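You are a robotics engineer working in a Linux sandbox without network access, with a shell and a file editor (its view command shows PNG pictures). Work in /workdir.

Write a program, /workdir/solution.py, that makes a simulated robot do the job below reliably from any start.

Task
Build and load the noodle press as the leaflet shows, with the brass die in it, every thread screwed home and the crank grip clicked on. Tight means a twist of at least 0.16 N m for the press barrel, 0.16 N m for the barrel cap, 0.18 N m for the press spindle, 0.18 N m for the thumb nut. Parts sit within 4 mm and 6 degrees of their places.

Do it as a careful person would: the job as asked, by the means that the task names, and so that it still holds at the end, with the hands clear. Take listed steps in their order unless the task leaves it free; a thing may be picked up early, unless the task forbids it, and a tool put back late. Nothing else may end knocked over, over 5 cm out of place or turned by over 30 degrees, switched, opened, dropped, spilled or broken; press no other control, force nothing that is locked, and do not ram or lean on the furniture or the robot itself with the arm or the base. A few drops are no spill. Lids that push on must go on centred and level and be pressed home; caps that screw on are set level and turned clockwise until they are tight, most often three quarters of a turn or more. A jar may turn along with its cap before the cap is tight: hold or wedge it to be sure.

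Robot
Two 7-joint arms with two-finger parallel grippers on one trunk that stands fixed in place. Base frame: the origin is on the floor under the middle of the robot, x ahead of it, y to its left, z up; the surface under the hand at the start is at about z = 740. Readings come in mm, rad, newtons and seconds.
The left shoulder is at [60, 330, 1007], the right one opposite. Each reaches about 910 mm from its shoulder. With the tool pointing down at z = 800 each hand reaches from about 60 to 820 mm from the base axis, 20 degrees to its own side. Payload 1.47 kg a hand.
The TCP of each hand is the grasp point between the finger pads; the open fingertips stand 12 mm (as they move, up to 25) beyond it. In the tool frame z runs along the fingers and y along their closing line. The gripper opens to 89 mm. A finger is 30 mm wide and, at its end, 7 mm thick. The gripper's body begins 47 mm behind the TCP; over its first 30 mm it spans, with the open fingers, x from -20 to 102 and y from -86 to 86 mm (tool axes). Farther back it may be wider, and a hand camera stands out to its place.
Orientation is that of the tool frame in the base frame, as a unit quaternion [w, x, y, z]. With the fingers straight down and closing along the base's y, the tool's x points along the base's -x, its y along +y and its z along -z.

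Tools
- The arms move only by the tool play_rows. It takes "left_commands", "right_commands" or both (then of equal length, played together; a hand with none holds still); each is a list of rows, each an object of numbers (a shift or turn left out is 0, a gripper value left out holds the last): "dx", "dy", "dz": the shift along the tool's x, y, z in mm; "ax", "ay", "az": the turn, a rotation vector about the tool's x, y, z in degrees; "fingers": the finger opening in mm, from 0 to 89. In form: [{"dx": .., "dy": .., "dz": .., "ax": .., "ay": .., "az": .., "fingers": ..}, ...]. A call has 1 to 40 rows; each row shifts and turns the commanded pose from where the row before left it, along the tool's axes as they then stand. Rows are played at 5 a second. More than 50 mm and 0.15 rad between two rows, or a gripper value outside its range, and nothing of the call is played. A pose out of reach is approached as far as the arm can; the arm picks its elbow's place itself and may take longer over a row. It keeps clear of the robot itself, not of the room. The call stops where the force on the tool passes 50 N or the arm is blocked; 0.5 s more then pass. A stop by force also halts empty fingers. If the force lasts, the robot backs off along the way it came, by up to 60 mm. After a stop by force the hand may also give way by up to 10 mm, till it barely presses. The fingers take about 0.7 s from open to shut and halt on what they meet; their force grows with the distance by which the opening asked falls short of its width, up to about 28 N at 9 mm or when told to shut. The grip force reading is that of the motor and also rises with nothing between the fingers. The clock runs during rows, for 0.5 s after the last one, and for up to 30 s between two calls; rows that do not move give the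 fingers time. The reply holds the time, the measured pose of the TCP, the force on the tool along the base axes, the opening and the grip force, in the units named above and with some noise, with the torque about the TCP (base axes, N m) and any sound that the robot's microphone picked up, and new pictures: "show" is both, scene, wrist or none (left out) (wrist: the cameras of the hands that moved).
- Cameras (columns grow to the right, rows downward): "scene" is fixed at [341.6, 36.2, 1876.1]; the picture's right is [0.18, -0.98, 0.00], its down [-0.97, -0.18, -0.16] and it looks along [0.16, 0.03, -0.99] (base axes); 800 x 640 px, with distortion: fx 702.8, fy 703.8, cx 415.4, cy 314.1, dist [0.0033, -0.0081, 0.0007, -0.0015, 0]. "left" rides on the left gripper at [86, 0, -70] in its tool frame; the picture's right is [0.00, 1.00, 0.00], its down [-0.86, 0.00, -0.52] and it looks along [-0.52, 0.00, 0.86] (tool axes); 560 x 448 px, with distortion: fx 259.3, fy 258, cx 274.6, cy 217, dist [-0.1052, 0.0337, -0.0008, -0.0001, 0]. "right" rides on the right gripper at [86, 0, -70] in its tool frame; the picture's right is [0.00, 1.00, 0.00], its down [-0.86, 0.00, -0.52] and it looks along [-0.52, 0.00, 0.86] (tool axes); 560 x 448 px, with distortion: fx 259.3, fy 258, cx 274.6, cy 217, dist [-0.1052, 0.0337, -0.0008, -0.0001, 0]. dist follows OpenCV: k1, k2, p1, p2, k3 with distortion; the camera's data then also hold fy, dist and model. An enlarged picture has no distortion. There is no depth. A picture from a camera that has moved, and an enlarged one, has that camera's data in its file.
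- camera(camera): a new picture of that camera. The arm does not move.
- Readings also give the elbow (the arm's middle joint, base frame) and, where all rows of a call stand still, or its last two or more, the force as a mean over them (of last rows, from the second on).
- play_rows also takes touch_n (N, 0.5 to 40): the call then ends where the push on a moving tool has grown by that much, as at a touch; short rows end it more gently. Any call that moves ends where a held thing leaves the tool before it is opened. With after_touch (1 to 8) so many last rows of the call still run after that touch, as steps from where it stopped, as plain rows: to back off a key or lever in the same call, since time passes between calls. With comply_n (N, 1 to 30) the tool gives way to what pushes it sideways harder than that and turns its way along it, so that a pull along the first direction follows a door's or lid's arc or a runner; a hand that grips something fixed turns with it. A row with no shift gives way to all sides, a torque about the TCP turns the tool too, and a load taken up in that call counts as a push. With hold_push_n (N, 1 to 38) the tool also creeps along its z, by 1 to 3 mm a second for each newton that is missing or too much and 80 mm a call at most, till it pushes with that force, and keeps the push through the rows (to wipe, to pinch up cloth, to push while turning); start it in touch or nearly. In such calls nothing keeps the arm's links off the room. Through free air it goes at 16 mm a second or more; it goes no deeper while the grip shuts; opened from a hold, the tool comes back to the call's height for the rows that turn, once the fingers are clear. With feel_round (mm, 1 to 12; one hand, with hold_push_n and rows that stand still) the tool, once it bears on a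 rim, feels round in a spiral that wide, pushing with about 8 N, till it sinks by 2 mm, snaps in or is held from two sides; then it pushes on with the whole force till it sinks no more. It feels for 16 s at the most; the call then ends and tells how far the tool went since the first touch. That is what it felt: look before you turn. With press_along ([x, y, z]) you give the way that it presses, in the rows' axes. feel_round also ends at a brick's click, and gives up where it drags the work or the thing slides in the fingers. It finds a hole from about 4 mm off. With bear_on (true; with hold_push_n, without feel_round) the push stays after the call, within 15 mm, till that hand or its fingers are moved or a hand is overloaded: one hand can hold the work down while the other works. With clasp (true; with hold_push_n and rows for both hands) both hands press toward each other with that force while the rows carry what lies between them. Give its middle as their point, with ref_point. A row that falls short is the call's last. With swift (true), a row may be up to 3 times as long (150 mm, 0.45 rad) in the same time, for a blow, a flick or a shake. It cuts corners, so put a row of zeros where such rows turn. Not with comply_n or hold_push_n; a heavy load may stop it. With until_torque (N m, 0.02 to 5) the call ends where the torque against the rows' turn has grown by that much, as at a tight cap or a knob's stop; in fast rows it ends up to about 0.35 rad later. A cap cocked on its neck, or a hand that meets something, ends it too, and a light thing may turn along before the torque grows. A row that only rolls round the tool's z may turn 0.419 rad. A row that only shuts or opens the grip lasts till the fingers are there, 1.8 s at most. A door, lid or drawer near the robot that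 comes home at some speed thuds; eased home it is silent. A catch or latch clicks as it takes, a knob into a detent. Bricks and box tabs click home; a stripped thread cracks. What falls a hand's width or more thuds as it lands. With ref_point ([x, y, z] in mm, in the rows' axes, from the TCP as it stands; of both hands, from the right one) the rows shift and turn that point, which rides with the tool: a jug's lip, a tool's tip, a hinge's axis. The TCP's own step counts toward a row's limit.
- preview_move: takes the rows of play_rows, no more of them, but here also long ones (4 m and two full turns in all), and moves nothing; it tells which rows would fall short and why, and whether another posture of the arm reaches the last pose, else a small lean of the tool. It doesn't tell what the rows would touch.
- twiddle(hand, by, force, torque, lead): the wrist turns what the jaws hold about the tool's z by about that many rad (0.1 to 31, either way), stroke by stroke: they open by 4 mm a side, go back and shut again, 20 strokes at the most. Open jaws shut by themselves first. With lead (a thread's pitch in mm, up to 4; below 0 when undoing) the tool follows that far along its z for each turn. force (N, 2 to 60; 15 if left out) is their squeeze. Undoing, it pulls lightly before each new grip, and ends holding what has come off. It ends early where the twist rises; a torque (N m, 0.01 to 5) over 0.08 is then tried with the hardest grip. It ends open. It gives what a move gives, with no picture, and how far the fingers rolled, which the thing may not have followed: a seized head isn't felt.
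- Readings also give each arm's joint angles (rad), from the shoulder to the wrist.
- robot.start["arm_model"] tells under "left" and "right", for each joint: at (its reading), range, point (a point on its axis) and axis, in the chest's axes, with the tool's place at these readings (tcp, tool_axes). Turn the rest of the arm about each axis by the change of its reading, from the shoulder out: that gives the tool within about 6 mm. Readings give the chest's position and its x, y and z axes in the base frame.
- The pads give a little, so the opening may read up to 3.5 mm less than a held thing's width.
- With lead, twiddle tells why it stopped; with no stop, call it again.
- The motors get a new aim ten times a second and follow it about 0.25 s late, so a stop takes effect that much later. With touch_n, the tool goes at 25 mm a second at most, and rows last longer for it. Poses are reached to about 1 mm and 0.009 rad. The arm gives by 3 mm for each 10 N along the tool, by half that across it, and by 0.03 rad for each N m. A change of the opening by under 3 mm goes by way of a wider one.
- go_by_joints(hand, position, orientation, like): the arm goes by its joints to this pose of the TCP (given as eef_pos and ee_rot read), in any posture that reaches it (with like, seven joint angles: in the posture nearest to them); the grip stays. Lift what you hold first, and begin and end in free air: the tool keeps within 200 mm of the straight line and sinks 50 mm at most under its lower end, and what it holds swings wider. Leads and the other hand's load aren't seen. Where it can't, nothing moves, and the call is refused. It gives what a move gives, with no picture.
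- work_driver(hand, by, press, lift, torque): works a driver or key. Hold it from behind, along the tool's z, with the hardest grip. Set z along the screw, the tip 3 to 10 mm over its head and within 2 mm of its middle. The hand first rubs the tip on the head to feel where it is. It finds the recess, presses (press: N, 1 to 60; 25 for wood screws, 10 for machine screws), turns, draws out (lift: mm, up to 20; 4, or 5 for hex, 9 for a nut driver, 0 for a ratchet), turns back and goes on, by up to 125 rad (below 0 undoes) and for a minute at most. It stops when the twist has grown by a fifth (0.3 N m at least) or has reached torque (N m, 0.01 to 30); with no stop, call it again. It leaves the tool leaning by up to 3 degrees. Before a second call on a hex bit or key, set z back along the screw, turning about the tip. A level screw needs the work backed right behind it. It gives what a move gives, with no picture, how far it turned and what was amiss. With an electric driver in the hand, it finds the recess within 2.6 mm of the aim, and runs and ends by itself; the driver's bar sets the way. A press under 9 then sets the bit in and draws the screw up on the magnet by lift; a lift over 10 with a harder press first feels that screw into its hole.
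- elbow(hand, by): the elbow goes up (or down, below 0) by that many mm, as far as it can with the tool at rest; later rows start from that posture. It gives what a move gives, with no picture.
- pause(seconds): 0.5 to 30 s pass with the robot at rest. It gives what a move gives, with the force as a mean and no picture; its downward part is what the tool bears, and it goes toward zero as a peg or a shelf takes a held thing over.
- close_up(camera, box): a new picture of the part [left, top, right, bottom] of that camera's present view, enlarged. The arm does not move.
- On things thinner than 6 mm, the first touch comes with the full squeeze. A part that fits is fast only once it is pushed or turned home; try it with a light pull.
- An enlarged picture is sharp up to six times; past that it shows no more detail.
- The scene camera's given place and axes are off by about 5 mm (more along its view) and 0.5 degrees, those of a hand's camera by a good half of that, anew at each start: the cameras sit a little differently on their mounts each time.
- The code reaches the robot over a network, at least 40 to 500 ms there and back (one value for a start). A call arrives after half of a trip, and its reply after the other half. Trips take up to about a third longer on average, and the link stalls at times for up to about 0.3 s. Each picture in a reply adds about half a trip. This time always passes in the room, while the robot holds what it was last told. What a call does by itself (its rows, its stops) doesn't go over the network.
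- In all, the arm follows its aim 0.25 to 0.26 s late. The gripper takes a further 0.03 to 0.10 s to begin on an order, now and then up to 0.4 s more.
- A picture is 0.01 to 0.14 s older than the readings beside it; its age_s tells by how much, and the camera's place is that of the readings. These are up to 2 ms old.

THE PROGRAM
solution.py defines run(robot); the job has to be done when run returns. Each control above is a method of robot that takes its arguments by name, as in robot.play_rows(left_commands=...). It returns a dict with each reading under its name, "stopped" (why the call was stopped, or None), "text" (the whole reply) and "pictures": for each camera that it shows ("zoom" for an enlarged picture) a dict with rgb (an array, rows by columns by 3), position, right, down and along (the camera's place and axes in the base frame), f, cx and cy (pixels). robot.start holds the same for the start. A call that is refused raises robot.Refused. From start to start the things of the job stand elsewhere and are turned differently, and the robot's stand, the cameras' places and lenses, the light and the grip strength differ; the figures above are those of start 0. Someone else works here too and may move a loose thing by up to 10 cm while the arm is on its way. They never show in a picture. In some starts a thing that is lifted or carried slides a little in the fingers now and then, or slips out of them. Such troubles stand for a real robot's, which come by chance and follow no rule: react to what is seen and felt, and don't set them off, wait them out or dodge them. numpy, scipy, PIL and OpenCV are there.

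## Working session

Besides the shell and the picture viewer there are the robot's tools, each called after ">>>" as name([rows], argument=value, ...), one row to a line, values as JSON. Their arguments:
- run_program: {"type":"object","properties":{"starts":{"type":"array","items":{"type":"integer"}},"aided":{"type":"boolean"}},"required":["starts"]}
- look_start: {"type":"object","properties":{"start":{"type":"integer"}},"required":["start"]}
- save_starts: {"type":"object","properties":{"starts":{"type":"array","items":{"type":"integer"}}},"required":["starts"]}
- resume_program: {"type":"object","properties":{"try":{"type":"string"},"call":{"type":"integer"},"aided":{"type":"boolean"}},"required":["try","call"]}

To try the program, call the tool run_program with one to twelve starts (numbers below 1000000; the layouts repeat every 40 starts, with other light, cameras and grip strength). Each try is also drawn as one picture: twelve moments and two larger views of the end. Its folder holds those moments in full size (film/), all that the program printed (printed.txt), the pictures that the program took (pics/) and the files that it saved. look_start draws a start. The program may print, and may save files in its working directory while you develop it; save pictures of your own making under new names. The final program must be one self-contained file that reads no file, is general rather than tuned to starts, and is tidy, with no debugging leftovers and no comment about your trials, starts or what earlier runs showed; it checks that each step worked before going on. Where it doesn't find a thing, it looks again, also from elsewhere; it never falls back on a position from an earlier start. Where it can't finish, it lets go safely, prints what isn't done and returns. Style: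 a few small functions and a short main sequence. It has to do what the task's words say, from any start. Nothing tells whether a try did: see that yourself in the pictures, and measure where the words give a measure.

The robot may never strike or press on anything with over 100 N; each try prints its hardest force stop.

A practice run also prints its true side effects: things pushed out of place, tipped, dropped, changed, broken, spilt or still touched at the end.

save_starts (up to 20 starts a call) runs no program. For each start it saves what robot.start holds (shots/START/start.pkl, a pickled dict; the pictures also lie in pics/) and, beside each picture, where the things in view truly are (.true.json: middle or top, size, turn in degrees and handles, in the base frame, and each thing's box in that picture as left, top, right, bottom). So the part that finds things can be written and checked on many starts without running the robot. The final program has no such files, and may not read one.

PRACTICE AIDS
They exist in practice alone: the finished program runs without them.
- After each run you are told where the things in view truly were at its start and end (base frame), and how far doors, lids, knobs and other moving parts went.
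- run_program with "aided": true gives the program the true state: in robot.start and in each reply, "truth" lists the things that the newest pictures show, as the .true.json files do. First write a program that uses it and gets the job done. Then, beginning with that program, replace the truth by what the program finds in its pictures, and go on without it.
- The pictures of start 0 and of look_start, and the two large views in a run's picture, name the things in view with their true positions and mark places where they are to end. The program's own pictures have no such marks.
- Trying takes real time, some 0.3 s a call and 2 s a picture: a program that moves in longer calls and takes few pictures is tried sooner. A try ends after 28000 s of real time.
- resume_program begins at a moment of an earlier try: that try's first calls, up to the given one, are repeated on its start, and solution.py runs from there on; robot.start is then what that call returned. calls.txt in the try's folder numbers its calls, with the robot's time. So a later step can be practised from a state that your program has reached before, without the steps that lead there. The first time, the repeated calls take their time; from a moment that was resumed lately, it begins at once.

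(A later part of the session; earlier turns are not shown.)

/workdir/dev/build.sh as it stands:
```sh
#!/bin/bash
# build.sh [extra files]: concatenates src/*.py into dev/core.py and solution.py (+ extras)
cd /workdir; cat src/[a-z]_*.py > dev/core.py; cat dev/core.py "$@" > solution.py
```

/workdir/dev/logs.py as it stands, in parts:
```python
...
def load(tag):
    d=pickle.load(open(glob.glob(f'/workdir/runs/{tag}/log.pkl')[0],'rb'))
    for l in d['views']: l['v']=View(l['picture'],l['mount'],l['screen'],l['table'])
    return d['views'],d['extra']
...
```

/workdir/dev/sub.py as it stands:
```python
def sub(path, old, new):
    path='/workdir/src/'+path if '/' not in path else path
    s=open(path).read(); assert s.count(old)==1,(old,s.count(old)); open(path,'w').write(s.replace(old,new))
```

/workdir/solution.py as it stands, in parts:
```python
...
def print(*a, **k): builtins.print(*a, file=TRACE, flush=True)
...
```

```bash
cd /workdir; cat src/c_vision.py; bash dev/build.sh; python -m pyflakes solution.py; awk 'length>120' solution.py; python -c "import numpy; print(numpy.__version__)"
```

```text
# ---------------------------------------------------------------- seeing

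def first(items):
    return items[0]


def best_of(matches, count):
    return sorted(matches, key=first, reverse=True)[:count]


def round_brush(radius):
    return cv2.getStructuringElement(cv2.MORPH_ELLIPSE, (2 * radius + 1,) * 2)


def sort_colours(rgb, table):
    """Masks by colour name, and the brightness; both are judged against the table's colour."""
    red, light, blue = np.moveaxis(np.log((np.maximum(rgb, 0) + 4) / table), -1, 0)
    red, blue = red - light, blue - light
    black = (light < -1.05) & (red < 0.4)
    grey = (red > -0.03) & (red < 0.28) & (red + blue > 0.12) & ~black
    brass = (blue < -0.5) & (red > 0.1) & (red < 0.3 - 0.12 * blue) & ~black
    scarlet = red > 0.7 - 0.15 * blue
    masks = dict(
        table=(abs(red) < 0.08) & (blue > -0.6) & (blue < 0.12) & ~grey & ~black,
        wood=(red > 0.35) & (blue < -0.2) & ~brass & ~scarlet,
        beech=(red > 0.25) & (red < 0.58) & (blue < -0.15) & (light > -0.45) & ~brass,
        blue=(blue > 0.2) & (red < 0.05), green=(red < -0.25) & (blue < 0),
        grey=grey, black=black | grey & (light < -0.62), steel=grey | black, brass=brass, red=scarlet)
    return masks, np.float32(np.nan_to_num(light))


def grain(image):
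    """At each edge of an image, a unit vector with twice the edge's angle; elsewhere about zero."""
    across, down = (cv2.Sobel(np.float32(image), -1, *order, scale=1 / 8) for order in ((1, 0), (0, 1)))
    slope = np.nan_to_num(np.atleast_3d(across + 1j * down))
    vector = (slope ** 2).sum(-1) / ((abs(slope) ** 2).sum(-1) + 0.04 ** 2)
    return np.dstack([vector.real, vector.imag])


class View:
    """A picture with its camera's pose, which `mount` corrects; the shape `screen` hides a part of it."""

    def __init__(self, picture, mount=np.eye(4), screen=(), table=None):
        self.picture, self.screen = picture, screen
        self.given = frame(picture["position"])
        self.given[:3, :3] = np.transpose([picture[k] for k in ("right", "down", "along")])
        self.pose = self.given @ mount
        self.table = self.table_colour() if table is None else table

    def pixels(self, points):
        lens = self.picture
        local = apply(np.linalg.inv(self.pose), points)
        depth = np.maximum(local[..., 2], 0.5 * length(local[..., :2]) + 1e-6)
        x, y = local[..., 0] / depth, local[..., 1] / depth
        k1, k2, p1, p2, k3 = lens.get("dist", np.zeros(5))
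        r2 = x * x + y * y
        scale = 1 + r2 * (k1 + r2 * (k2 + r2 * k3))
        u = x * scale + 2 * p1 * x * y + p2 * (r2 + 2 * x * x)
        v = y * scale + 2 * p2 * x * y + p1 * (r2 + 2 * y * y)
        return np.stack([lens["f"] * u + lens["cx"], lens.get("fy", lens["f"]) * v + lens["cy"]], -1)

    def colours(self, points):
        """The colours at those of the points that are in the picture."""
        rgb, spots = self.picture["rgb"], np.int32(self.pixels(points))[:, ::-1]
        return rgb[tuple(spots[((spots >= 0) & (spots < rgb.shape[:2])).all(1)].T)] + 4.0

    def table_colour(self):
        """The colour of the green table top, as this camera renders it."""
        rgb = self.colours(np.mgrid[260:730:6, -520:520:6, TABLE:TABLE + 1].reshape(3, -1).T)
        greenest = rgb[np.argsort((rgb[:, 0] + 20) / rgb[:, 1])]
        return np.median(greenest[len(rgb) // 10:len(rgb) // 2], 0)

    def paint(self, shape, project=None, size=None):
        """A picture of the shape's piece numbers; -1 is the background."""
        canvas = np.full(size or self.picture["rgb"].shape[:2], -1, np.int16)
        distance = [length(points.mean(0) - self.pose[:3, 3]) for _, points in shape]
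        for i in np.argsort(distance)[::-1]:
            corners = np.clip((project or self.pixels)(shape[i][1]), -3000, 3000)
            cv2.fillConvexPoly(canvas, cv2.convexHull(np.int32(corners * 16)), int(i), shift=4)
        return canvas

    def cover(self, shape):
        return cv2.dilate(np.uint8(self.paint(shape) >= 0), round_brush(int(self.picture["f"] / 100))) > 0

    def covered(self):
        return self.cover(self.screen)

    def edges(self, shape):
        """Points on the pieces' visible outlines, their normals, and the colours inside and outside."""
        pieces, found = self.paint(shape), []
        for i, (_, corners) in enumerate(shape):
            hull = cv2.convexHull(np.float32(self.pixels(corners)), returnPoints=False)[:, 0]
            loop = corners[np.append(hull, hull[0])]
            run = np.append(0, np.cumsum(length(np.diff(self.pixels(loop), axis=0))))
            steps = np.linspace(0, run[-1], max(12, int(run[-1] / 4)), endpoint=False)
            points = np.transpose([np.interp(steps, run, axis) for axis in loop.T])
            spots = self.pixels(points)
            normals = (np.roll(spots, -1, 0) - np.roll(spots, 1, 0))[:, ::-1] * (1, -1)
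            normals /= length(normals)[:, None] + 1e-9
            inside, outside = (map_coordinates(pieces, (spots + by * normals).T[::-1], order=0, cval=-1)
                               for by in (-1.5, 2.5))
            shown = (inside == i) & ~map_coordinates(self.covered, spots.T[::-1], order=0)
            found.append([values[shown] for values in (points, normals, inside, outside)])
        points, normals, inside, outside = map(np.concatenate, zip(*found))
        names = np.array([colour for colour, _ in shape] + [""])
        return points, normals, names[inside], names[outside]

    def evidence(self, points, normals, inside, outside, offsets):
        """How clear an edge of the right colours lies at these offsets in pixels along each normal."""
        where = np.float32(self.pixels(points)[:, None] + offsets[:, None] * normals[:, None])
        smooth = cv2.GaussianBlur(np.float32(self.picture["rgb"]), (0, 0), 0.7)
        lines = cv2.remap(smooth, where, None, cv2.INTER_CUBIC, borderMode=cv2.BORDER_REPLICATE)
        slope = length(gaussian_filter1d(lines, 1.5, axis=1, order=1))
        peaks = (slope > np.roll(slope, 1, 1)) & (slope >= np.roll(slope, -1, 1))
        peaks = peaks * slope ** 2 / (slope ** 2 + 2.0 ** 2)
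        for colour, mask in sort_colours(lines, self.table)[0].items():
            inner, outer = (inside == colour)[:, None], (outside == colour)[:, None]
            agrees = (np.roll(mask, 5, 1) == inner) & (np.roll(mask, -5, 1) == outer)
            peaks = np.where((inner | outer) & ~agrees, 0.4 * peaks, peaks)
        return peaks


def refine(views, shape, pose, spans, pivot=None):
    """Fits the shape's outlines to the edges in the views: (share of them found, pose).

    `spans` tells how far it may shift along and turn about the axes of the frame `pivot`."""
    pivot = frame(pose[:3, 3]) if pivot is None else pivot
    free = np.diag(np.array(spans, float))[np.flatnonzero(spans)]
    count = min(41, int(5000 ** (1 / len(free))) | 1)
    trials = np.array(list(itertools.product(np.linspace(-1, 1, count), repeat=len(free))))
    scale = np.mean([view.picture["f"] / length(apply(pose, middle(shape)) - view.pose[:3, 3]) for view in views])

    def motion(amounts):
        return pivot @ twist(amounts @ free) @ np.linalg.inv(pivot)

    def slopes_in(view, points, normals, *_):
        shifts = [view.pixels(apply(motion(0.1 * unit), points)) - view.pixels(points) for unit in np.eye(len(free))]
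        return 10 * (shifts * normals).sum(-1).T

    for coarse in (True, True, False):
        outlines = [(view, view.edges(moved(shape, pose))) for view in views]
        outlines = [(view, outline) for view, outline in outlines if len(outline[0]) >= 10]
        if not outlines:
            return 0.0, pose
        slopes = np.vstack([slopes_in(view, *outline) for view, outline in outlines])
        reach = int(abs(slopes).sum(1).max() + scale + 5)
        offsets = np.arange(-2 * reach, 2 * reach + 1) / 2
        edges = np.vstack([view.evidence(*outline, offsets) for view, outline in outlines])
        amounts = np.zeros(len(free))
        if coarse:
            blurred = gaussian_filter1d(edges, max(2, 0.8 * scale, 2 * abs(slopes).max() / count), axis=1)
            cells = np.int32(2 * (trials @ slopes.T + reach) + 0.5)
            amounts = trials[blurred[np.arange(len(slopes)), cells].sum(1).argmax()]
        for width in np.maximum(0.8, scale * np.repeat([0.6, 0.4], 5)):
            pull = edges * np.exp(-0.5 * ((offsets - (slopes @ amounts)[:, None]) / width) ** 2)
            weights, aims = pull.max(1), pull @ offsets / (pull.sum(1) + 1e-9)
            stiffness = (slopes.T * weights) @ slopes + 10 * width ** 2 * np.eye(len(free))
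            amounts = np.linalg.solve(stiffness, (slopes.T * weights) @ aims)
        pose = motion(amounts) @ pose
    return weights.mean(), pose


class Plan:
    """A view, less what `hidden` covers, redrawn as a map of the plane at a level and sorted into colours."""
    AREA, CELL = np.array([[180, -690], [1080, 690]]), 1.5

    def __init__(self, view, hidden=(), level=TABLE):
        self.view, self.level = view, level
        cells = np.meshgrid(*[np.arange(*span, self.CELL) for span in self.AREA.T])
        where = np.float32(view.pixels(np.dstack([*cells, np.full_like(cells[0], level)])))
        rgb = np.where(view.cover([*view.screen, *hidden])[..., None], np.nan, np.float32(view.picture["rgb"]))
        rgb = cv2.remap(rgb, where, None, cv2.INTER_LINEAR, borderValue=(np.nan,) * 3)
        masks, light = sort_colours(rgb, view.table)
        layers = {name: np.uint8(mask) for name, mask in masks.items()}
        small, white = round_brush(2), masks["grey"] & (light > 0)
        inside = cv2.erode(cv2.morphologyEx(layers["grey"], cv2.MORPH_CLOSE, small), small)
        marked = cv2.dilate((cv2.morphologyEx(light, cv2.MORPH_BLACKHAT, small) > 0.16) & inside, round_brush(6))
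        self.layers = layers | dict(
            slotted=marked & (white | inside), plain=white & (1 - marked), grain=grain(np.log(rgb + 25)),
            mirror=np.float32(0.6 * masks["table"] + masks["steel"]),
            ground=np.uint8(masks["table"] | masks["wood"] & ~masks["beech"] | masks["green"]),
            hole=np.uint8(light < cv2.GaussianBlur(light, (0, 0), 6) - 0.15))

    def cells(self, points):
        """Where these points appear in the map."""
        eye = self.view.pose[:3, 3]
        rays = points - eye
        places = eye[:2] + rays[..., :2] * (eye[2] - self.level) / np.maximum(-rays[..., 2:], 20)
        return (places - self.AREA[0]) / self.CELL

    def scores(self, shape, margin):
        """How well the shape's colours and outlines match, up to 1, at each shift by up to `margin` cells."""
        outline = self.cells(points_of(shape))
        low = outline.min(0).astype(int) - 6
        size = outline.max(0).astype(int) + 7 - low
        if size.max() > 400:
            return np.zeros((2 * margin + 1,) * 2)
        pieces = self.view.paint(shape, lambda points: self.cells(points) - low, tuple(size[::-1]))
        body = np.uint8(pieces >= 0)
        border = cv2.dilate(body, round_brush(5)) - cv2.dilate(body, round_brush(1))
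        masks = {}
        for i in np.unique(pieces)[1:]:
            masks[shape[i][0]] = masks.get(shape[i][0], False) | (pieces == i)

        def share(layer, mask):
            window = cv2.warpAffine(self.layers[layer], np.c_[np.eye(2), margin - low], tuple(size + 2 * margin))
            return cv2.matchTemplate(window, mask.astype(window.dtype), cv2.TM_CCORR) / float((mask ** 2).sum())

        weights = [mask.sum() ** 0.5 for mask in masks.values()]
        colours = np.average([share(*pair) for pair in masks.items()], 0, weights)
        colours *= 0.3 + 0.7 * share("table" if "wood" in masks else "ground", border)
        return np.sqrt(np.maximum(colours, 0) * np.maximum(share("grain", grain(pieces)), 0))

    def slide(self, shape, pose, reach):
        """Slides the shape by up to `reach` to where it matches best: (score, pose)."""
        eye = self.view.pose[2, 3]
        gain = (eye - self.level) / max(eye - apply(pose, middle(shape))[2], 20) / self.CELL
        margin = int(reach * gain)
        _, best, _, cell = cv2.minMaxLoc(self.scores(moved(shape, pose), margin))
        return best, frame((*(np.array(cell) - margin) / gain, 0)) @ pose

    def search(self, shape, rests, tile=90):
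        """The best matches of a shape on the table; `rests` are its possible poses at x = y = 0."""
        window, centre = (int(1.5 * tile / self.CELL),) * 2, middle(shape)
        main = next(colour for colour, _ in shape if colour != "mirror")
        likely = np.minimum(cv2.blur(np.float32(self.layers[main]), window) / 0.006,
                            cv2.blur(np.float32(self.layers["ground"]), window) / 0.25)
        found = []
        for spot in itertools.product(*[np.arange(low + tile / 2, high, tile) for low, high in self.AREA.T]):
            poses = [frame((*spot, 0)) @ rest for rest in rests]
            if map_coordinates(likely, self.cells(apply(poses[0], centre))[::-1, None], order=0)[0] > 1:
                found += best_of([self.slide(shape, pose, 0.6 * tile) for pose in poses], 1)
        for turn in (8, 3) if len(rests) > 1 else (0,):
            found = [max((self.slide(shape, turned(pose, centre, yaw=by), 12) for by in {-turn, 0, turn}), key=first)
                     for _, pose in best_of(found, 8)]
        return found

    def blocked(self, known):
        """The cells where something large, other than the known shape, hides the table."""
        table = self.layers["table"] | (self.view.paint(known, self.cells, self.layers["table"].shape) >= 0)
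        other = 1 - cv2.morphologyEx(table, cv2.MORPH_OPEN, round_brush(6))
        large = cv2.morphologyEx(other, cv2.MORPH_OPEN, np.ones((53, 53), np.uint8))
        for _ in range(30):
            large = cv2.dilate(large, None) & other
        return large


def triangulate(plans, shape, pose, reach):
    """Shifts the shape by up to `reach` each way to where it matches all plans best: (score, pose)."""
    shifts = reach * np.mgrid[-1:1:21j, -1:1:21j, -1:1:21j].reshape(3, -1).T
    place, total = apply(pose, middle(shape)), 0
    for plan in plans:
        moves = plan.cells(place + shifts) - plan.cells(place)
        margin = int(abs(moves).max()) + 1
        total += map_coordinates(plan.scores(moved(shape, pose), margin), (moves + margin).T[::-1], order=1)
    return total.max() / len(plans), frame(shifts[total.argmax()]) @ pose


def locate(views, name, starts):
    """Finds a part's place and attitude in views from several sides, from rough poses: (quality, pose)."""
    shape, centre = SHAPES[name], middle(SHAPES[name])
    plans = [Plan(view, level=apply(starts[0], centre)[2]) for view in views]
    found = [triangulate(plans, shape, pose, 30) for pose in starts]
    for step, count in ((20, 5), (20, 5), (10, 4), (10, 4), (5, 3), (5, 3)):
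        turns = [{}] + [{axis: by} for axis in ("yaw", "pitch", "roll") for by in (-step, step)]
        found = [max((triangulate(plans, shape, turned(pose, centre, **turn), 10) for turn in turns), key=first)
                 for _, pose in best_of(found, count)]
    found += [triangulate(plans, shape, flipped(name, pose), 3) for _, pose in best_of(found, 2)]
    fits = [(0.0, 0.0, starts[0])]
    for score, pose in found:
        quality, pose = refine(views, shape, pose, (2, 2, 2, 4, 4, 4), frame(apply(pose, centre)))
        outline = sum(len(view.edges(moved(shape, pose))[0]) for view in views)
        height = apply(pose, points_of(shape))[:, 2].min() - TABLE
        if height > -4:
            fits.append((score * quality * outline * (1 if height < 2.5 else 0.6), np.sqrt(score * quality), pose))
    return max(fits, key=first)[1:]
    """Lowers the load through the mouth of its place to a pose, feeling for it if need be; tells whether it got there."""
2.3.5
python3.13: No module named pyflakes
```

```bash
cd /workdir; cat > /tmp/e.py <<'EOF'
from sub import sub
sub('h_work.py', '''"""Lowers the load through the mouth of its place to a pose, feeling for it if need be; tells whether it got there."""''',
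 '''"""Lowers the load to a pose, feeling for the mouth of its place if need be; tells whether it got there."""''')
EOF
cd dev; export PYTHONPATH=$PYTHONPATH:.; python /tmp/e.py; cd ..; bash dev/build.sh; cd dev; export OMP_NUM_THREADS=1; python smoke.py 5 2>&1 | tail -3; cd ..; tail -5 solution.py; cp solution.py dev/solution_v050.py
```

```text
die die bowl die barrel dough piston cap spindle crank nut grip The press is built and loaded.
5 calls 399
        print(f"Stopped, because {trouble}. Not done: {', '.join(to_do)}.")
    try:
        stand_back(bench)
    except (Trouble, robot.Refused) as trouble:
        print(f"The hands are not clear, because {trouble}.")
```

>>> run_program(starts=[30,31,32,33,34,35,36,37,38,39])

```text
start 30: the program ran to its end; ended at 1466 s after 674 calls; force stops 0; side effects: none; picture: runs/050_start30/film.png
truly, at the start (base frame, mm): catch bowl middle [483.0, 293.0, 763.0], turned 90.0 degrees; fine die middle [615.0, 111.0, 747.0], turned -5.0 degrees; slotted die middle [713.0, 98.0, 747.0], turned -83.0 degrees; coarse die middle [441.0, 151.0, 747.0], turned 123.0 degrees; rice dough middle [403.0, -390.0, 769.0], turned 16.0 degrees; press piston middle [529.0, -405.0, 755.0], turned 49.0 degrees; press crank middle [769.0, -306.0, 759.0], turned 90.0 degrees; press barrel middle [325.0, -71.0, 792.0], turned -86.0 degrees; barrel cap middle [848.0, -124.0, 754.0], turned -86.0 degrees; press spindle middle [614.0, -63.0, 799.0], turned -84.0 degrees; thumb nut middle [602.0, -268.0, 747.0], turned 24.0 degrees; crank grip middle [623.0, -147.0, 791.0], turned -84.0 degrees; dough saucer middle [490.0, -280.0, 747.0], turned -90.0 degrees; spindle rack middle [619.0, -107.0, 761.0], turned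 -84.0 degrees
truly, at the end (base frame, mm): catch bowl middle [516.0, -50.0, 783.0], turned 16.0 degrees; fine die middle [515.0, -49.0, 852.0], turned -50.0 degrees; slotted die middle [515.0, 65.0, 762.0], turned -144.0 degrees; coarse die middle [515.0, -165.0, 762.0], turned 154.0 degrees; press crank middle [514.0, -84.0, 1047.0], turned -92.0 degrees; press barrel middle [515.0, -50.0, 898.0], turned 85.0 degrees; barrel cap middle [515.0, -50.0, 953.0], turned -70.0 degrees; press spindle middle [515.0, -50.0, 1001.0], turned -137.0 degrees; thumb nut middle [515.0, -50.0, 1048.0], turned 26.0 degrees; crank grip middle [513.0, -120.0, 1061.0], turned -134.0 degrees
The press is built and loaded.

start 31: the program ran to its end; ended at 1605 s after 633 calls; force stops 0; side effects: none; picture: runs/050_start31/film.png
truly, at the start (base frame, mm): catch bowl middle [377.0, 180.0, 763.0], turned -166.0 degrees; fine die middle [634.0, 80.0, 747.0], turned 131.0 degrees; slotted die middle [711.0, 189.0, 747.0], turned 18.0 degrees; coarse die middle [623.0, 232.0, 747.0], turned 171.0 degrees; rice dough middle [320.0, -241.0, 769.0], turned -51.0 degrees; press piston middle [549.0, -351.0, 755.0], turned -43.0 degrees; press crank middle [787.0, -193.0, 759.0], turned -21.0 degrees; press barrel middle [424.0, 377.0, 792.0], turned -87.0 degrees; barrel cap middle [728.0, -287.0, 754.0], turned 120.0 degrees; press spindle middle [760.0, -7.0, 799.0], turned -118.0 degrees; thumb nut middle [631.0, -375.0, 747.0], turned -10.0 degrees; crank grip middle [721.0, -83.0, 791.0], turned -118.0 degrees; dough saucer middle [388.0, -219.0, 747.0], turned -52.0 degrees
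truly, at the end (base frame, mm): catch bowl middle [517.0, 0.0, 783.0], turned 137.0 degrees; slotted die middle [515.0, 115.0, 762.0], turned 124.0 degrees; coarse die middle [516.0, -116.0, 762.0], turned 82.0 degrees; rice dough middle [516.0, -1.0, 888.0], turned -20.0 degrees; press crank middle [514.0, -34.0, 1047.0], turned -92.0 degrees; press barrel middle [515.0, 0.0, 898.0], turned 60.0 degrees; barrel cap middle [515.0, 0.0, 953.0], turned 148.0 degrees; press spindle middle [515.0, 0.0, 1001.0], turned -170.0 degrees; thumb nut middle [515.0, 0.0, 1048.0], turned -20.0 degrees; crank grip middle [513.0, -70.0, 1061.0], turned -137.0 degrees
Trying again, because the press barrel is not where it was.
The press is built and loaded.

start 32: the program ran to its end; ended at 1358 s after 641 calls; force stops 0; side effects: none; picture: runs/050_start32/film.png
truly, at the start (base frame, mm): catch bowl middle [504.0, 210.0, 763.0], turned -98.0 degrees; fine die middle [388.0, -47.0, 747.0], turned 156.0 degrees; slotted die middle [392.0, 85.0, 747.0], turned 141.0 degrees; coarse die middle [729.0, 272.0, 747.0], turned -77.0 degrees; rice dough middle [742.0, -239.0, 769.0], turned 82.0 degrees; press piston middle [668.0, -444.0, 755.0], turned -15.0 degrees; press crank middle [572.0, -499.0, 759.0], turned -138.0 degrees; press barrel middle [620.0, 66.0, 792.0], turned 3.0 degrees; barrel cap middle [717.0, 31.0, 754.0], turned 103.0 degrees; press spindle middle [658.0, -114.0, 799.0], turned -86.0 degrees; thumb nut middle [665.0, -289.0, 747.0], turned 129.0 degrees; crank grip middle [663.0, -199.0, 791.0], turned -86.0 degrees; dough saucer middle [490.0, -280.0, 747.0], turned -90.0 degrees; spindle rack middle [661.0, -159.0,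 761.0], turned -86.0 degrees
truly, at the end (base frame, mm): catch bowl middle [517.0, -50.0, 783.0], turned -171.0 degrees; slotted die middle [516.0, 64.0, 762.0], turned 110.0 degrees; coarse die middle [515.0, -166.0, 762.0], turned -21.0 degrees; press crank middle [517.0, -84.0, 1047.0], turned -87.0 degrees; press barrel middle [515.0, -50.0, 898.0], turned 168.0 degrees; barrel cap middle [515.0, -50.0, 953.0], turned 89.0 degrees; press spindle middle [515.0, -50.0, 1001.0], turned -126.0 degrees; thumb nut middle [515.0, -50.0, 1048.0], turned 103.0 degrees; crank grip middle [519.0, -120.0, 1061.0], turned -72.0 degrees
Trying again, because the coarse die slipped out of the fingers.
The press is built and loaded.

start 33: the program ran to its end; ended at 1355 s after 658 calls; force stops 0; side effects: none; picture: runs/050_start33/film.png
truly, at the start (base frame, mm): catch bowl middle [444.0, 279.0, 763.0], turned -112.0 degrees; fine die middle [426.0, 64.0, 747.0], turned -36.0 degrees; slotted die middle [570.0, 448.0, 747.0], turned 103.0 degrees; coarse die middle [744.0, 301.0, 747.0], turned 158.0 degrees; rice dough middle [427.0, -113.0, 769.0], turned 148.0 degrees; press piston middle [576.0, -282.0, 755.0], turned 51.0 degrees; press crank middle [418.0, -285.0, 759.0], turned 142.0 degrees; press barrel middle [634.0, 321.0, 792.0], turned -169.0 degrees; barrel cap middle [813.0, -197.0, 754.0], turned -37.0 degrees; press spindle middle [787.0, 150.0, 799.0], turned -103.0 degrees; thumb nut middle [726.0, -141.0, 747.0], turned -39.0 degrees; crank grip middle [768.0, 67.0, 791.0], turned -103.0 degrees; dough saucer middle [540.0, -130.0, 747.0], turned -90.0 degrees
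truly, at the end (base frame, mm): catch bowl middle [566.0, 100.0, 783.0], turned 169.0 degrees; slotted die middle [565.0, 215.0, 762.0], turned -168.0 degrees; coarse die middle [566.0, -14.0, 762.0], turned 128.0 degrees; press crank middle [564.0, 66.0, 1047.0], turned -90.0 degrees; press barrel middle [565.0, 100.0, 898.0], turned -19.0 degrees; barrel cap middle [565.0, 100.0, 953.0], turned -2.0 degrees; press spindle middle [565.0, 100.0, 1001.0], turned -169.0 degrees; thumb nut middle [565.0, 100.0, 1048.0], turned -36.0 degrees; crank grip middle [564.0, 30.0, 1061.0], turned -67.0 degrees
Trying again, because the slotted die slipped out of the fingers.
The press is built and loaded.

start 34: the program ran to its end; ended at 1206 s after 566 calls; force stops 0; side effects: none; picture: runs/050_start34/film.png
truly, at the start (base frame, mm): catch bowl middle [342.0, 229.0, 763.0], turned -113.0 degrees; fine die middle [772.0, -32.0, 747.0], turned -175.0 degrees; slotted die middle [407.0, 480.0, 747.0], turned 56.0 degrees; coarse die middle [720.0, 269.0, 747.0], turned 33.0 degrees; rice dough middle [331.0, -147.0, 769.0], turned -62.0 degrees; press piston middle [490.0, -279.0, 755.0], turned -7.0 degrees; press crank middle [591.0, -193.0, 759.0], turned -78.0 degrees; press barrel middle [565.0, 304.0, 792.0], turned -59.0 degrees; barrel cap middle [709.0, 171.0, 754.0], turned 148.0 degrees; press spindle middle [660.0, -44.0, 799.0], turned -77.0 degrees; thumb nut middle [600.0, -301.0, 747.0], turned 133.0 degrees; crank grip middle [678.0, -127.0, 791.0], turned -77.0 degrees; dough saucer middle [490.0, -180.0, 747.0], turned -90.0 degrees
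truly, at the end (base frame, mm): catch bowl middle [516.0, 50.0, 783.0], turned 170.0 degrees; slotted die middle [516.0, 165.0, 762.0], turned 116.0 degrees; coarse die middle [516.0, -66.0, 762.0], turned 108.0 degrees; press crank middle [514.0, 16.0, 1047.0], turned -91.0 degrees; press barrel middle [515.0, 50.0, 898.0], turned 91.0 degrees; barrel cap middle [515.0, 50.0, 953.0], turned 134.0 degrees; press spindle middle [515.0, 50.0, 1001.0], turned -108.0 degrees; thumb nut middle [515.0, 50.0, 1048.0], turned 154.0 degrees; crank grip middle [513.0, -20.0, 1061.0], turned -59.0 degrees
The press is built and loaded.

start 35: the program ran to its end; ended at 1177 s after 576 calls; force stops 0; side effects: none; picture: runs/050_start35/film.png
truly, at the start (base frame, mm): catch bowl middle [382.0, 88.0, 763.0], turned 174.0 degrees; fine die middle [637.0, 76.0, 747.0], turned 49.0 degrees; slotted die middle [475.0, 245.0, 747.0], turned -54.0 degrees; coarse die middle [704.0, 204.0, 747.0], turned -176.0 degrees; rice dough middle [697.0, -235.0, 769.0], turned -153.0 degrees; press piston middle [674.0, -336.0, 755.0], turned -147.0 degrees; press crank middle [793.0, -229.0, 759.0], turned 145.0 degrees; press barrel middle [640.0, 351.0, 792.0], turned -124.0 degrees; barrel cap middle [617.0, -29.0, 754.0], turned -7.0 degrees; press spindle middle [697.0, -38.0, 799.0], turned -89.0 degrees; thumb nut middle [399.0, -300.0, 747.0], turned 34.0 degrees; crank grip middle [699.0, -122.0, 791.0], turned -89.0 degrees; dough saucer middle [490.0, -280.0, 747.0], turned -90.0 degrees; spindle rack middle [698.0, -83.0, 761.0], turned -89.0 degrees
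truly, at the end (base frame, mm): catch bowl middle [517.0, -50.0, 783.0], turned 133.0 degrees; slotted die middle [514.0, 66.0, 762.0], turned 51.0 degrees; coarse die middle [515.0, -164.0, 762.0], turned -101.0 degrees; press crank middle [514.0, -84.0, 1047.0], turned -91.0 degrees; press barrel middle [515.0, -50.0, 898.0], turned 11.0 degrees; barrel cap middle [515.0, -50.0, 953.0], turned 8.0 degrees; press spindle middle [515.0, -50.0, 1001.0], turned -138.0 degrees; thumb nut middle [515.0, -50.0, 1048.0], turned 33.0 degrees; crank grip middle [514.0, -120.0, 1061.0], turned -134.0 degrees
The press is built and loaded.

start 36: the program ran to its end; ended at 1396 s after 646 calls; force stops 0; side effects: none; picture: runs/050_start36/film.png
truly, at the start (base frame, mm): catch bowl middle [401.0, -26.0, 763.0], turned -105.0 degrees; fine die middle [701.0, -134.0, 747.0], turned -144.0 degrees; slotted die middle [623.0, 75.0, 747.0], turned 62.0 degrees; coarse die middle [749.0, 65.0, 747.0], turned 26.0 degrees; rice dough middle [424.0, -407.0, 769.0], turned -79.0 degrees; press piston middle [772.0, -424.0, 755.0], turned 49.0 degrees; press crank middle [778.0, -297.0, 759.0], turned -69.0 degrees; press barrel middle [695.0, 184.0, 792.0], turned 25.0 degrees; barrel cap middle [650.0, -370.0, 754.0], turned -90.0 degrees; press spindle middle [698.0, -212.0, 799.0], turned -93.0 degrees; thumb nut middle [880.0, -260.0, 747.0], turned 23.0 degrees; crank grip middle [693.0, -297.0, 791.0], turned -93.0 degrees
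truly, at the end (base frame, mm): catch bowl middle [567.0, -150.0, 783.0], turned -148.0 degrees; slotted die middle [566.0, -36.0, 762.0], turned 152.0 degrees; coarse die middle [564.0, -265.0, 762.0], turned 71.0 degrees; press crank middle [564.0, -184.0, 1047.0], turned -91.0 degrees; press barrel middle [565.0, -150.0, 898.0], turned 174.0 degrees; barrel cap middle [565.0, -150.0, 953.0], turned -105.0 degrees; press spindle middle [565.0, -150.0, 1001.0], turned -139.0 degrees; thumb nut middle [565.0, -150.0, 1048.0], turned -16.0 degrees; crank grip middle [563.0, -220.0, 1061.0], turned -106.0 degrees
Trying again, because the coarse die is not where it was.
The press is built and loaded.

start 37: the program ran to its end; ended at 1301 s after 649 calls; force stops 0; side effects: none; picture: runs/050_start37/film.png
truly, at the start (base frame, mm): catch bowl middle [404.0, 203.0, 763.0], turned -29.0 degrees; fine die middle [635.0, 11.0, 747.0], turned 13.0 degrees; slotted die middle [748.0, 2.0, 747.0], turned 167.0 degrees; coarse die middle [628.0, 275.0, 747.0], turned 43.0 degrees; rice dough middle [519.0, -374.0, 769.0], turned -179.0 degrees; press piston middle [376.0, -125.0, 755.0], turned -106.0 degrees; press crank middle [829.0, -324.0, 759.0], turned -132.0 degrees; press barrel middle [459.0, 367.0, 792.0], turned -48.0 degrees; barrel cap middle [723.0, -193.0, 754.0], turned 3.0 degrees; press spindle middle [641.0, -97.0, 799.0], turned -106.0 degrees; thumb nut middle [670.0, -362.0, 747.0], turned -17.0 degrees; crank grip middle [617.0, -179.0, 791.0], turned -106.0 degrees; dough saucer middle [490.0, -280.0, 747.0], turned -90.0 degrees; spindle rack middle [629.0, -140.0, 761.0], turned -106.0 degrees
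truly, at the end (base frame, mm): catch bowl middle [516.0, -50.0, 783.0], turned -89.0 degrees; slotted die middle [515.0, 65.0, 762.0], turned 80.0 degrees; coarse die middle [515.0, -165.0, 762.0], turned -47.0 degrees; press piston middle [515.0, -51.0, 932.0], turned -91.0 degrees; press crank middle [515.0, -84.0, 1047.0], turned -90.0 degrees; press barrel middle [515.0, -50.0, 898.0], turned 87.0 degrees; barrel cap middle [515.0, -50.0, 953.0], turned 17.0 degrees; press spindle middle [515.0, -50.0, 1001.0], turned -153.0 degrees; thumb nut middle [515.0, -50.0, 1048.0], turned -20.0 degrees; crank grip middle [515.0, -120.0, 1061.0], turned -133.0 degrees
Trying again, because the slotted die is not where it was.
The press is built and loaded.

start 38: the program ran to its end; ended at 1911 s after 889 calls; force stops 0; side effects: none; picture: runs/050_start38/film.png
truly, at the start (base frame, mm): catch bowl middle [353.0, 75.0, 763.0], turned 23.0 degrees; fine die middle [615.0, 206.0, 747.0], turned -134.0 degrees; slotted die middle [726.0, 163.0, 747.0], turned 94.0 degrees; coarse die middle [495.0, 242.0, 747.0], turned 79.0 degrees; rice dough middle [743.0, -59.0, 769.0], turned 0.0 degrees; press piston middle [386.0, -456.0, 755.0], turned -59.0 degrees; press crank middle [770.0, -429.0, 759.0], turned 152.0 degrees; press barrel middle [580.0, 54.0, 792.0], turned 116.0 degrees; barrel cap middle [795.0, -228.0, 754.0], turned -175.0 degrees; press spindle middle [621.0, -251.0, 799.0], turned -82.0 degrees; thumb nut middle [670.0, -159.0, 747.0], turned 7.0 degrees; crank grip middle [633.0, -336.0, 791.0], turned -82.0 degrees
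truly, at the end (base frame, mm): catch bowl middle [517.0, -150.0, 783.0], turned -19.0 degrees; slotted die middle [515.0, -35.0, 762.0], turned -147.0 degrees; coarse die middle [514.0, -266.0, 762.0], turned 91.0 degrees; press crank middle [514.0, -184.0, 1047.0], turned -91.0 degrees; press barrel middle [515.0, -150.0, 898.0], turned -79.0 degrees; barrel cap middle [515.0, -150.0, 953.0], turned 117.0 degrees; press spindle middle [515.0, -150.0, 1001.0], turned -113.0 degrees; thumb nut middle [515.0, -150.0, 1048.0], turned 0.0 degrees; crank grip middle [514.0, -220.0, 1061.0], turned -62.0 degrees
Trying again, because the rice dough slipped out of the fingers.
Trying again, because the rice dough is not where it was.
Trying again, because the barrel cap slipped out of the fingers.
Trying again, because the press spindle slipped out of the fingers.
The press is built and loaded.

start 39: the program ran to its end; ended at 1194 s after 559 calls; force stops 0; side effects: none; picture: runs/050_start39/film.png
truly, at the start (base frame, mm): catch bowl middle [365.0, 280.0, 763.0], turned 19.0 degrees; fine die middle [661.0, 96.0, 747.0], turned -67.0 degrees; slotted die middle [671.0, 334.0, 747.0], turned 87.0 degrees; coarse die middle [541.0, 391.0, 747.0], turned 6.0 degrees; rice dough middle [409.0, 82.0, 769.0], turned -87.0 degrees; press piston middle [447.0, -363.0, 755.0], turned -118.0 degrees; press crank middle [618.0, -285.0, 759.0], turned -98.0 degrees; press barrel middle [686.0, 225.0, 792.0], turned 1.0 degrees; barrel cap middle [803.0, -48.0, 754.0], turned -65.0 degrees; press spindle middle [696.0, -62.0, 799.0], turned -86.0 degrees; thumb nut middle [606.0, -171.0, 747.0], turned -159.0 degrees; crank grip middle [702.0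, -147.0, 791.0], turned -86.0 degrees; dough saucer middle [490.0, -230.0, 747.0], turned -90.0 degrees
truly, at the end (base frame, mm): catch bowl middle [517.0, 0.0, 783.0], turned -69.0 degrees; slotted die middle [515.0, 114.0, 762.0], turned 127.0 degrees; coarse die middle [515.0, -114.0, 762.0], turned -96.0 degrees; rice dough middle [514.0, 0.0, 888.0], turned -87.0 degrees; press crank middle [517.0, -34.0, 1047.0], turned -88.0 degrees; press barrel middle [515.0, 0.0, 898.0], turned -164.0 degrees; barrel cap middle [515.0, 0.0, 953.0], turned -95.0 degrees; press spindle middle [515.0, 0.0, 1001.0], turned -126.0 degrees; thumb nut middle [515.0, 0.0, 1048.0], turned -127.0 degrees; crank grip middle [518.0, -70.0, 1061.0], turned -70.0 degrees
The press is built and loaded.
```

```bash
cd /workdir; ls runs/050_start32; ls runs/050_start32/pics | tail -12; tail -130 runs/050_start32/calls.txt | cut -c1-170 | grep -v "play_rows *$" | tail -60
```

```text
calls.txt
film
film.png
pics
printed.txt
solution.py
658_zoom.json
658_zoom.png
663_right.json
663_right.png
668_zoom.json
668_zoom.png
680_zoom.json
680_zoom.png
681_zoom.json
681_zoom.png
695_zoom.json
695_zoom.png
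512 1012.7 s close_up
516 1019.9 s camera
521 1024.8 s close_up
532 1041.0 s close_up
541 1113.3 s twiddle
542 1172.6 s twiddle
543 1195.3 s twiddle
569 1251.3 s twiddle
579 1264.5 s close_up
582 1266.9 s close_up
603 1298.8 s close_up
607 1305.5 s camera
612 1310.6 s close_up
624 1328.1 s close_up
625 1328.5 s close_up
639 1352.0 s close_up
```

View /workdir/runs/050_start32/film.png

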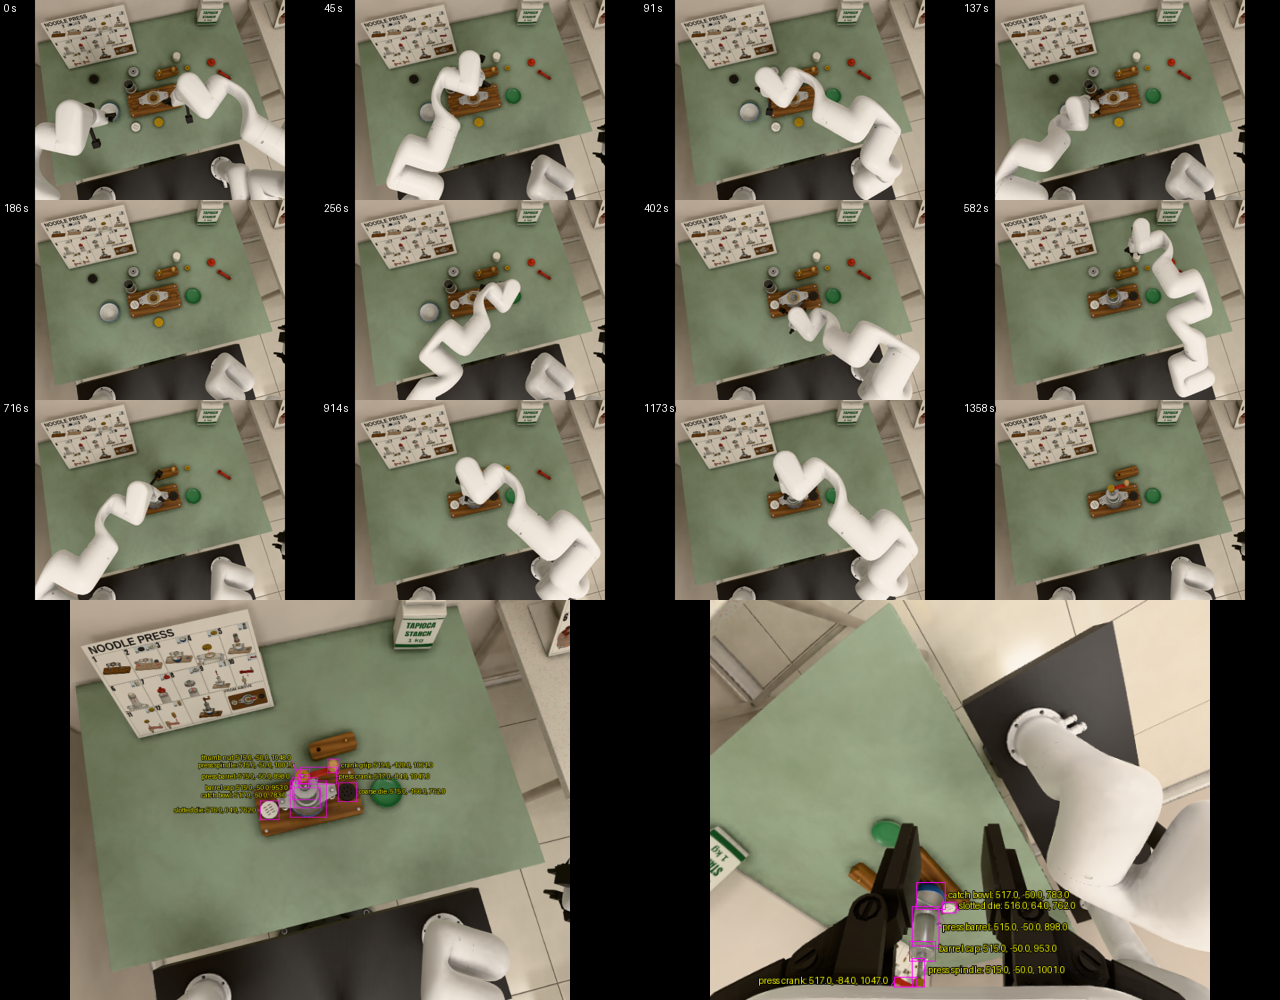

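```bash
cd /workdir; cat runs/050_start32/pics/695_zoom.json; cat > dev/hidden.py <<'EOF'
"""montage of the straight-down close-ups over the press: hidden.py TAG"""
import sys, glob, json, numpy as np, cv2
rows = []
for d in sorted(glob.glob(f'/workdir/runs/{sys.argv[1]}_start*')):
    js = [(f, json.load(open(f))) for f in sorted(glob.glob(d + '/pics/*_zoom.json'), key=lambda f: int(f.split('/')[-1].split('_')[0]))]
    down = [(f, np.array(j['position'])) for f, j in js]
    xy = np.array([p[:2] for _, p in down]); n = [(np.linalg.norm(xy - q, axis=1) < 4).sum() for q in xy]; c = xy[np.argmax(n)]
    sel = [f for f, p in down if np.linalg.norm(p[:2] - c) < 6][1:6]
    tiles = [cv2.resize(cv2.imread(f[:-4] + 'png'), (160, 128), interpolation=cv2.INTER_AREA) for f in sel]
    tiles += [np.zeros((128, 160, 3), np.uint8)] * (5 - len(tiles))
    r = np.hstack(tiles); cv2.putText(r, d.split('start')[-1], (2, 16), 0, 0.6, (0, 255, 255), 2); rows.append(r)
h = (len(rows) + 1) // 2; rows += [np.zeros_like(rows[0])] * (2 * h - len(rows))
cv2.imwrite('/workdir/dev/hidden.png', np.hstack([np.vstack(rows[:h]), np.vstack(rows[h:])]))
EOF
python dev/hidden.py 050
```

```text
{"position": [516.5, -121.3, 1251.5], "right": [0.4166, -0.9091, 0.002], "down": [-0.7788, -0.3558, 0.5166], "along": [-0.469, -0.2168, -0.8562], "f": 1149.0, "cx": 292.1, "cy": 939.1, "age_s": 0.035}
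```

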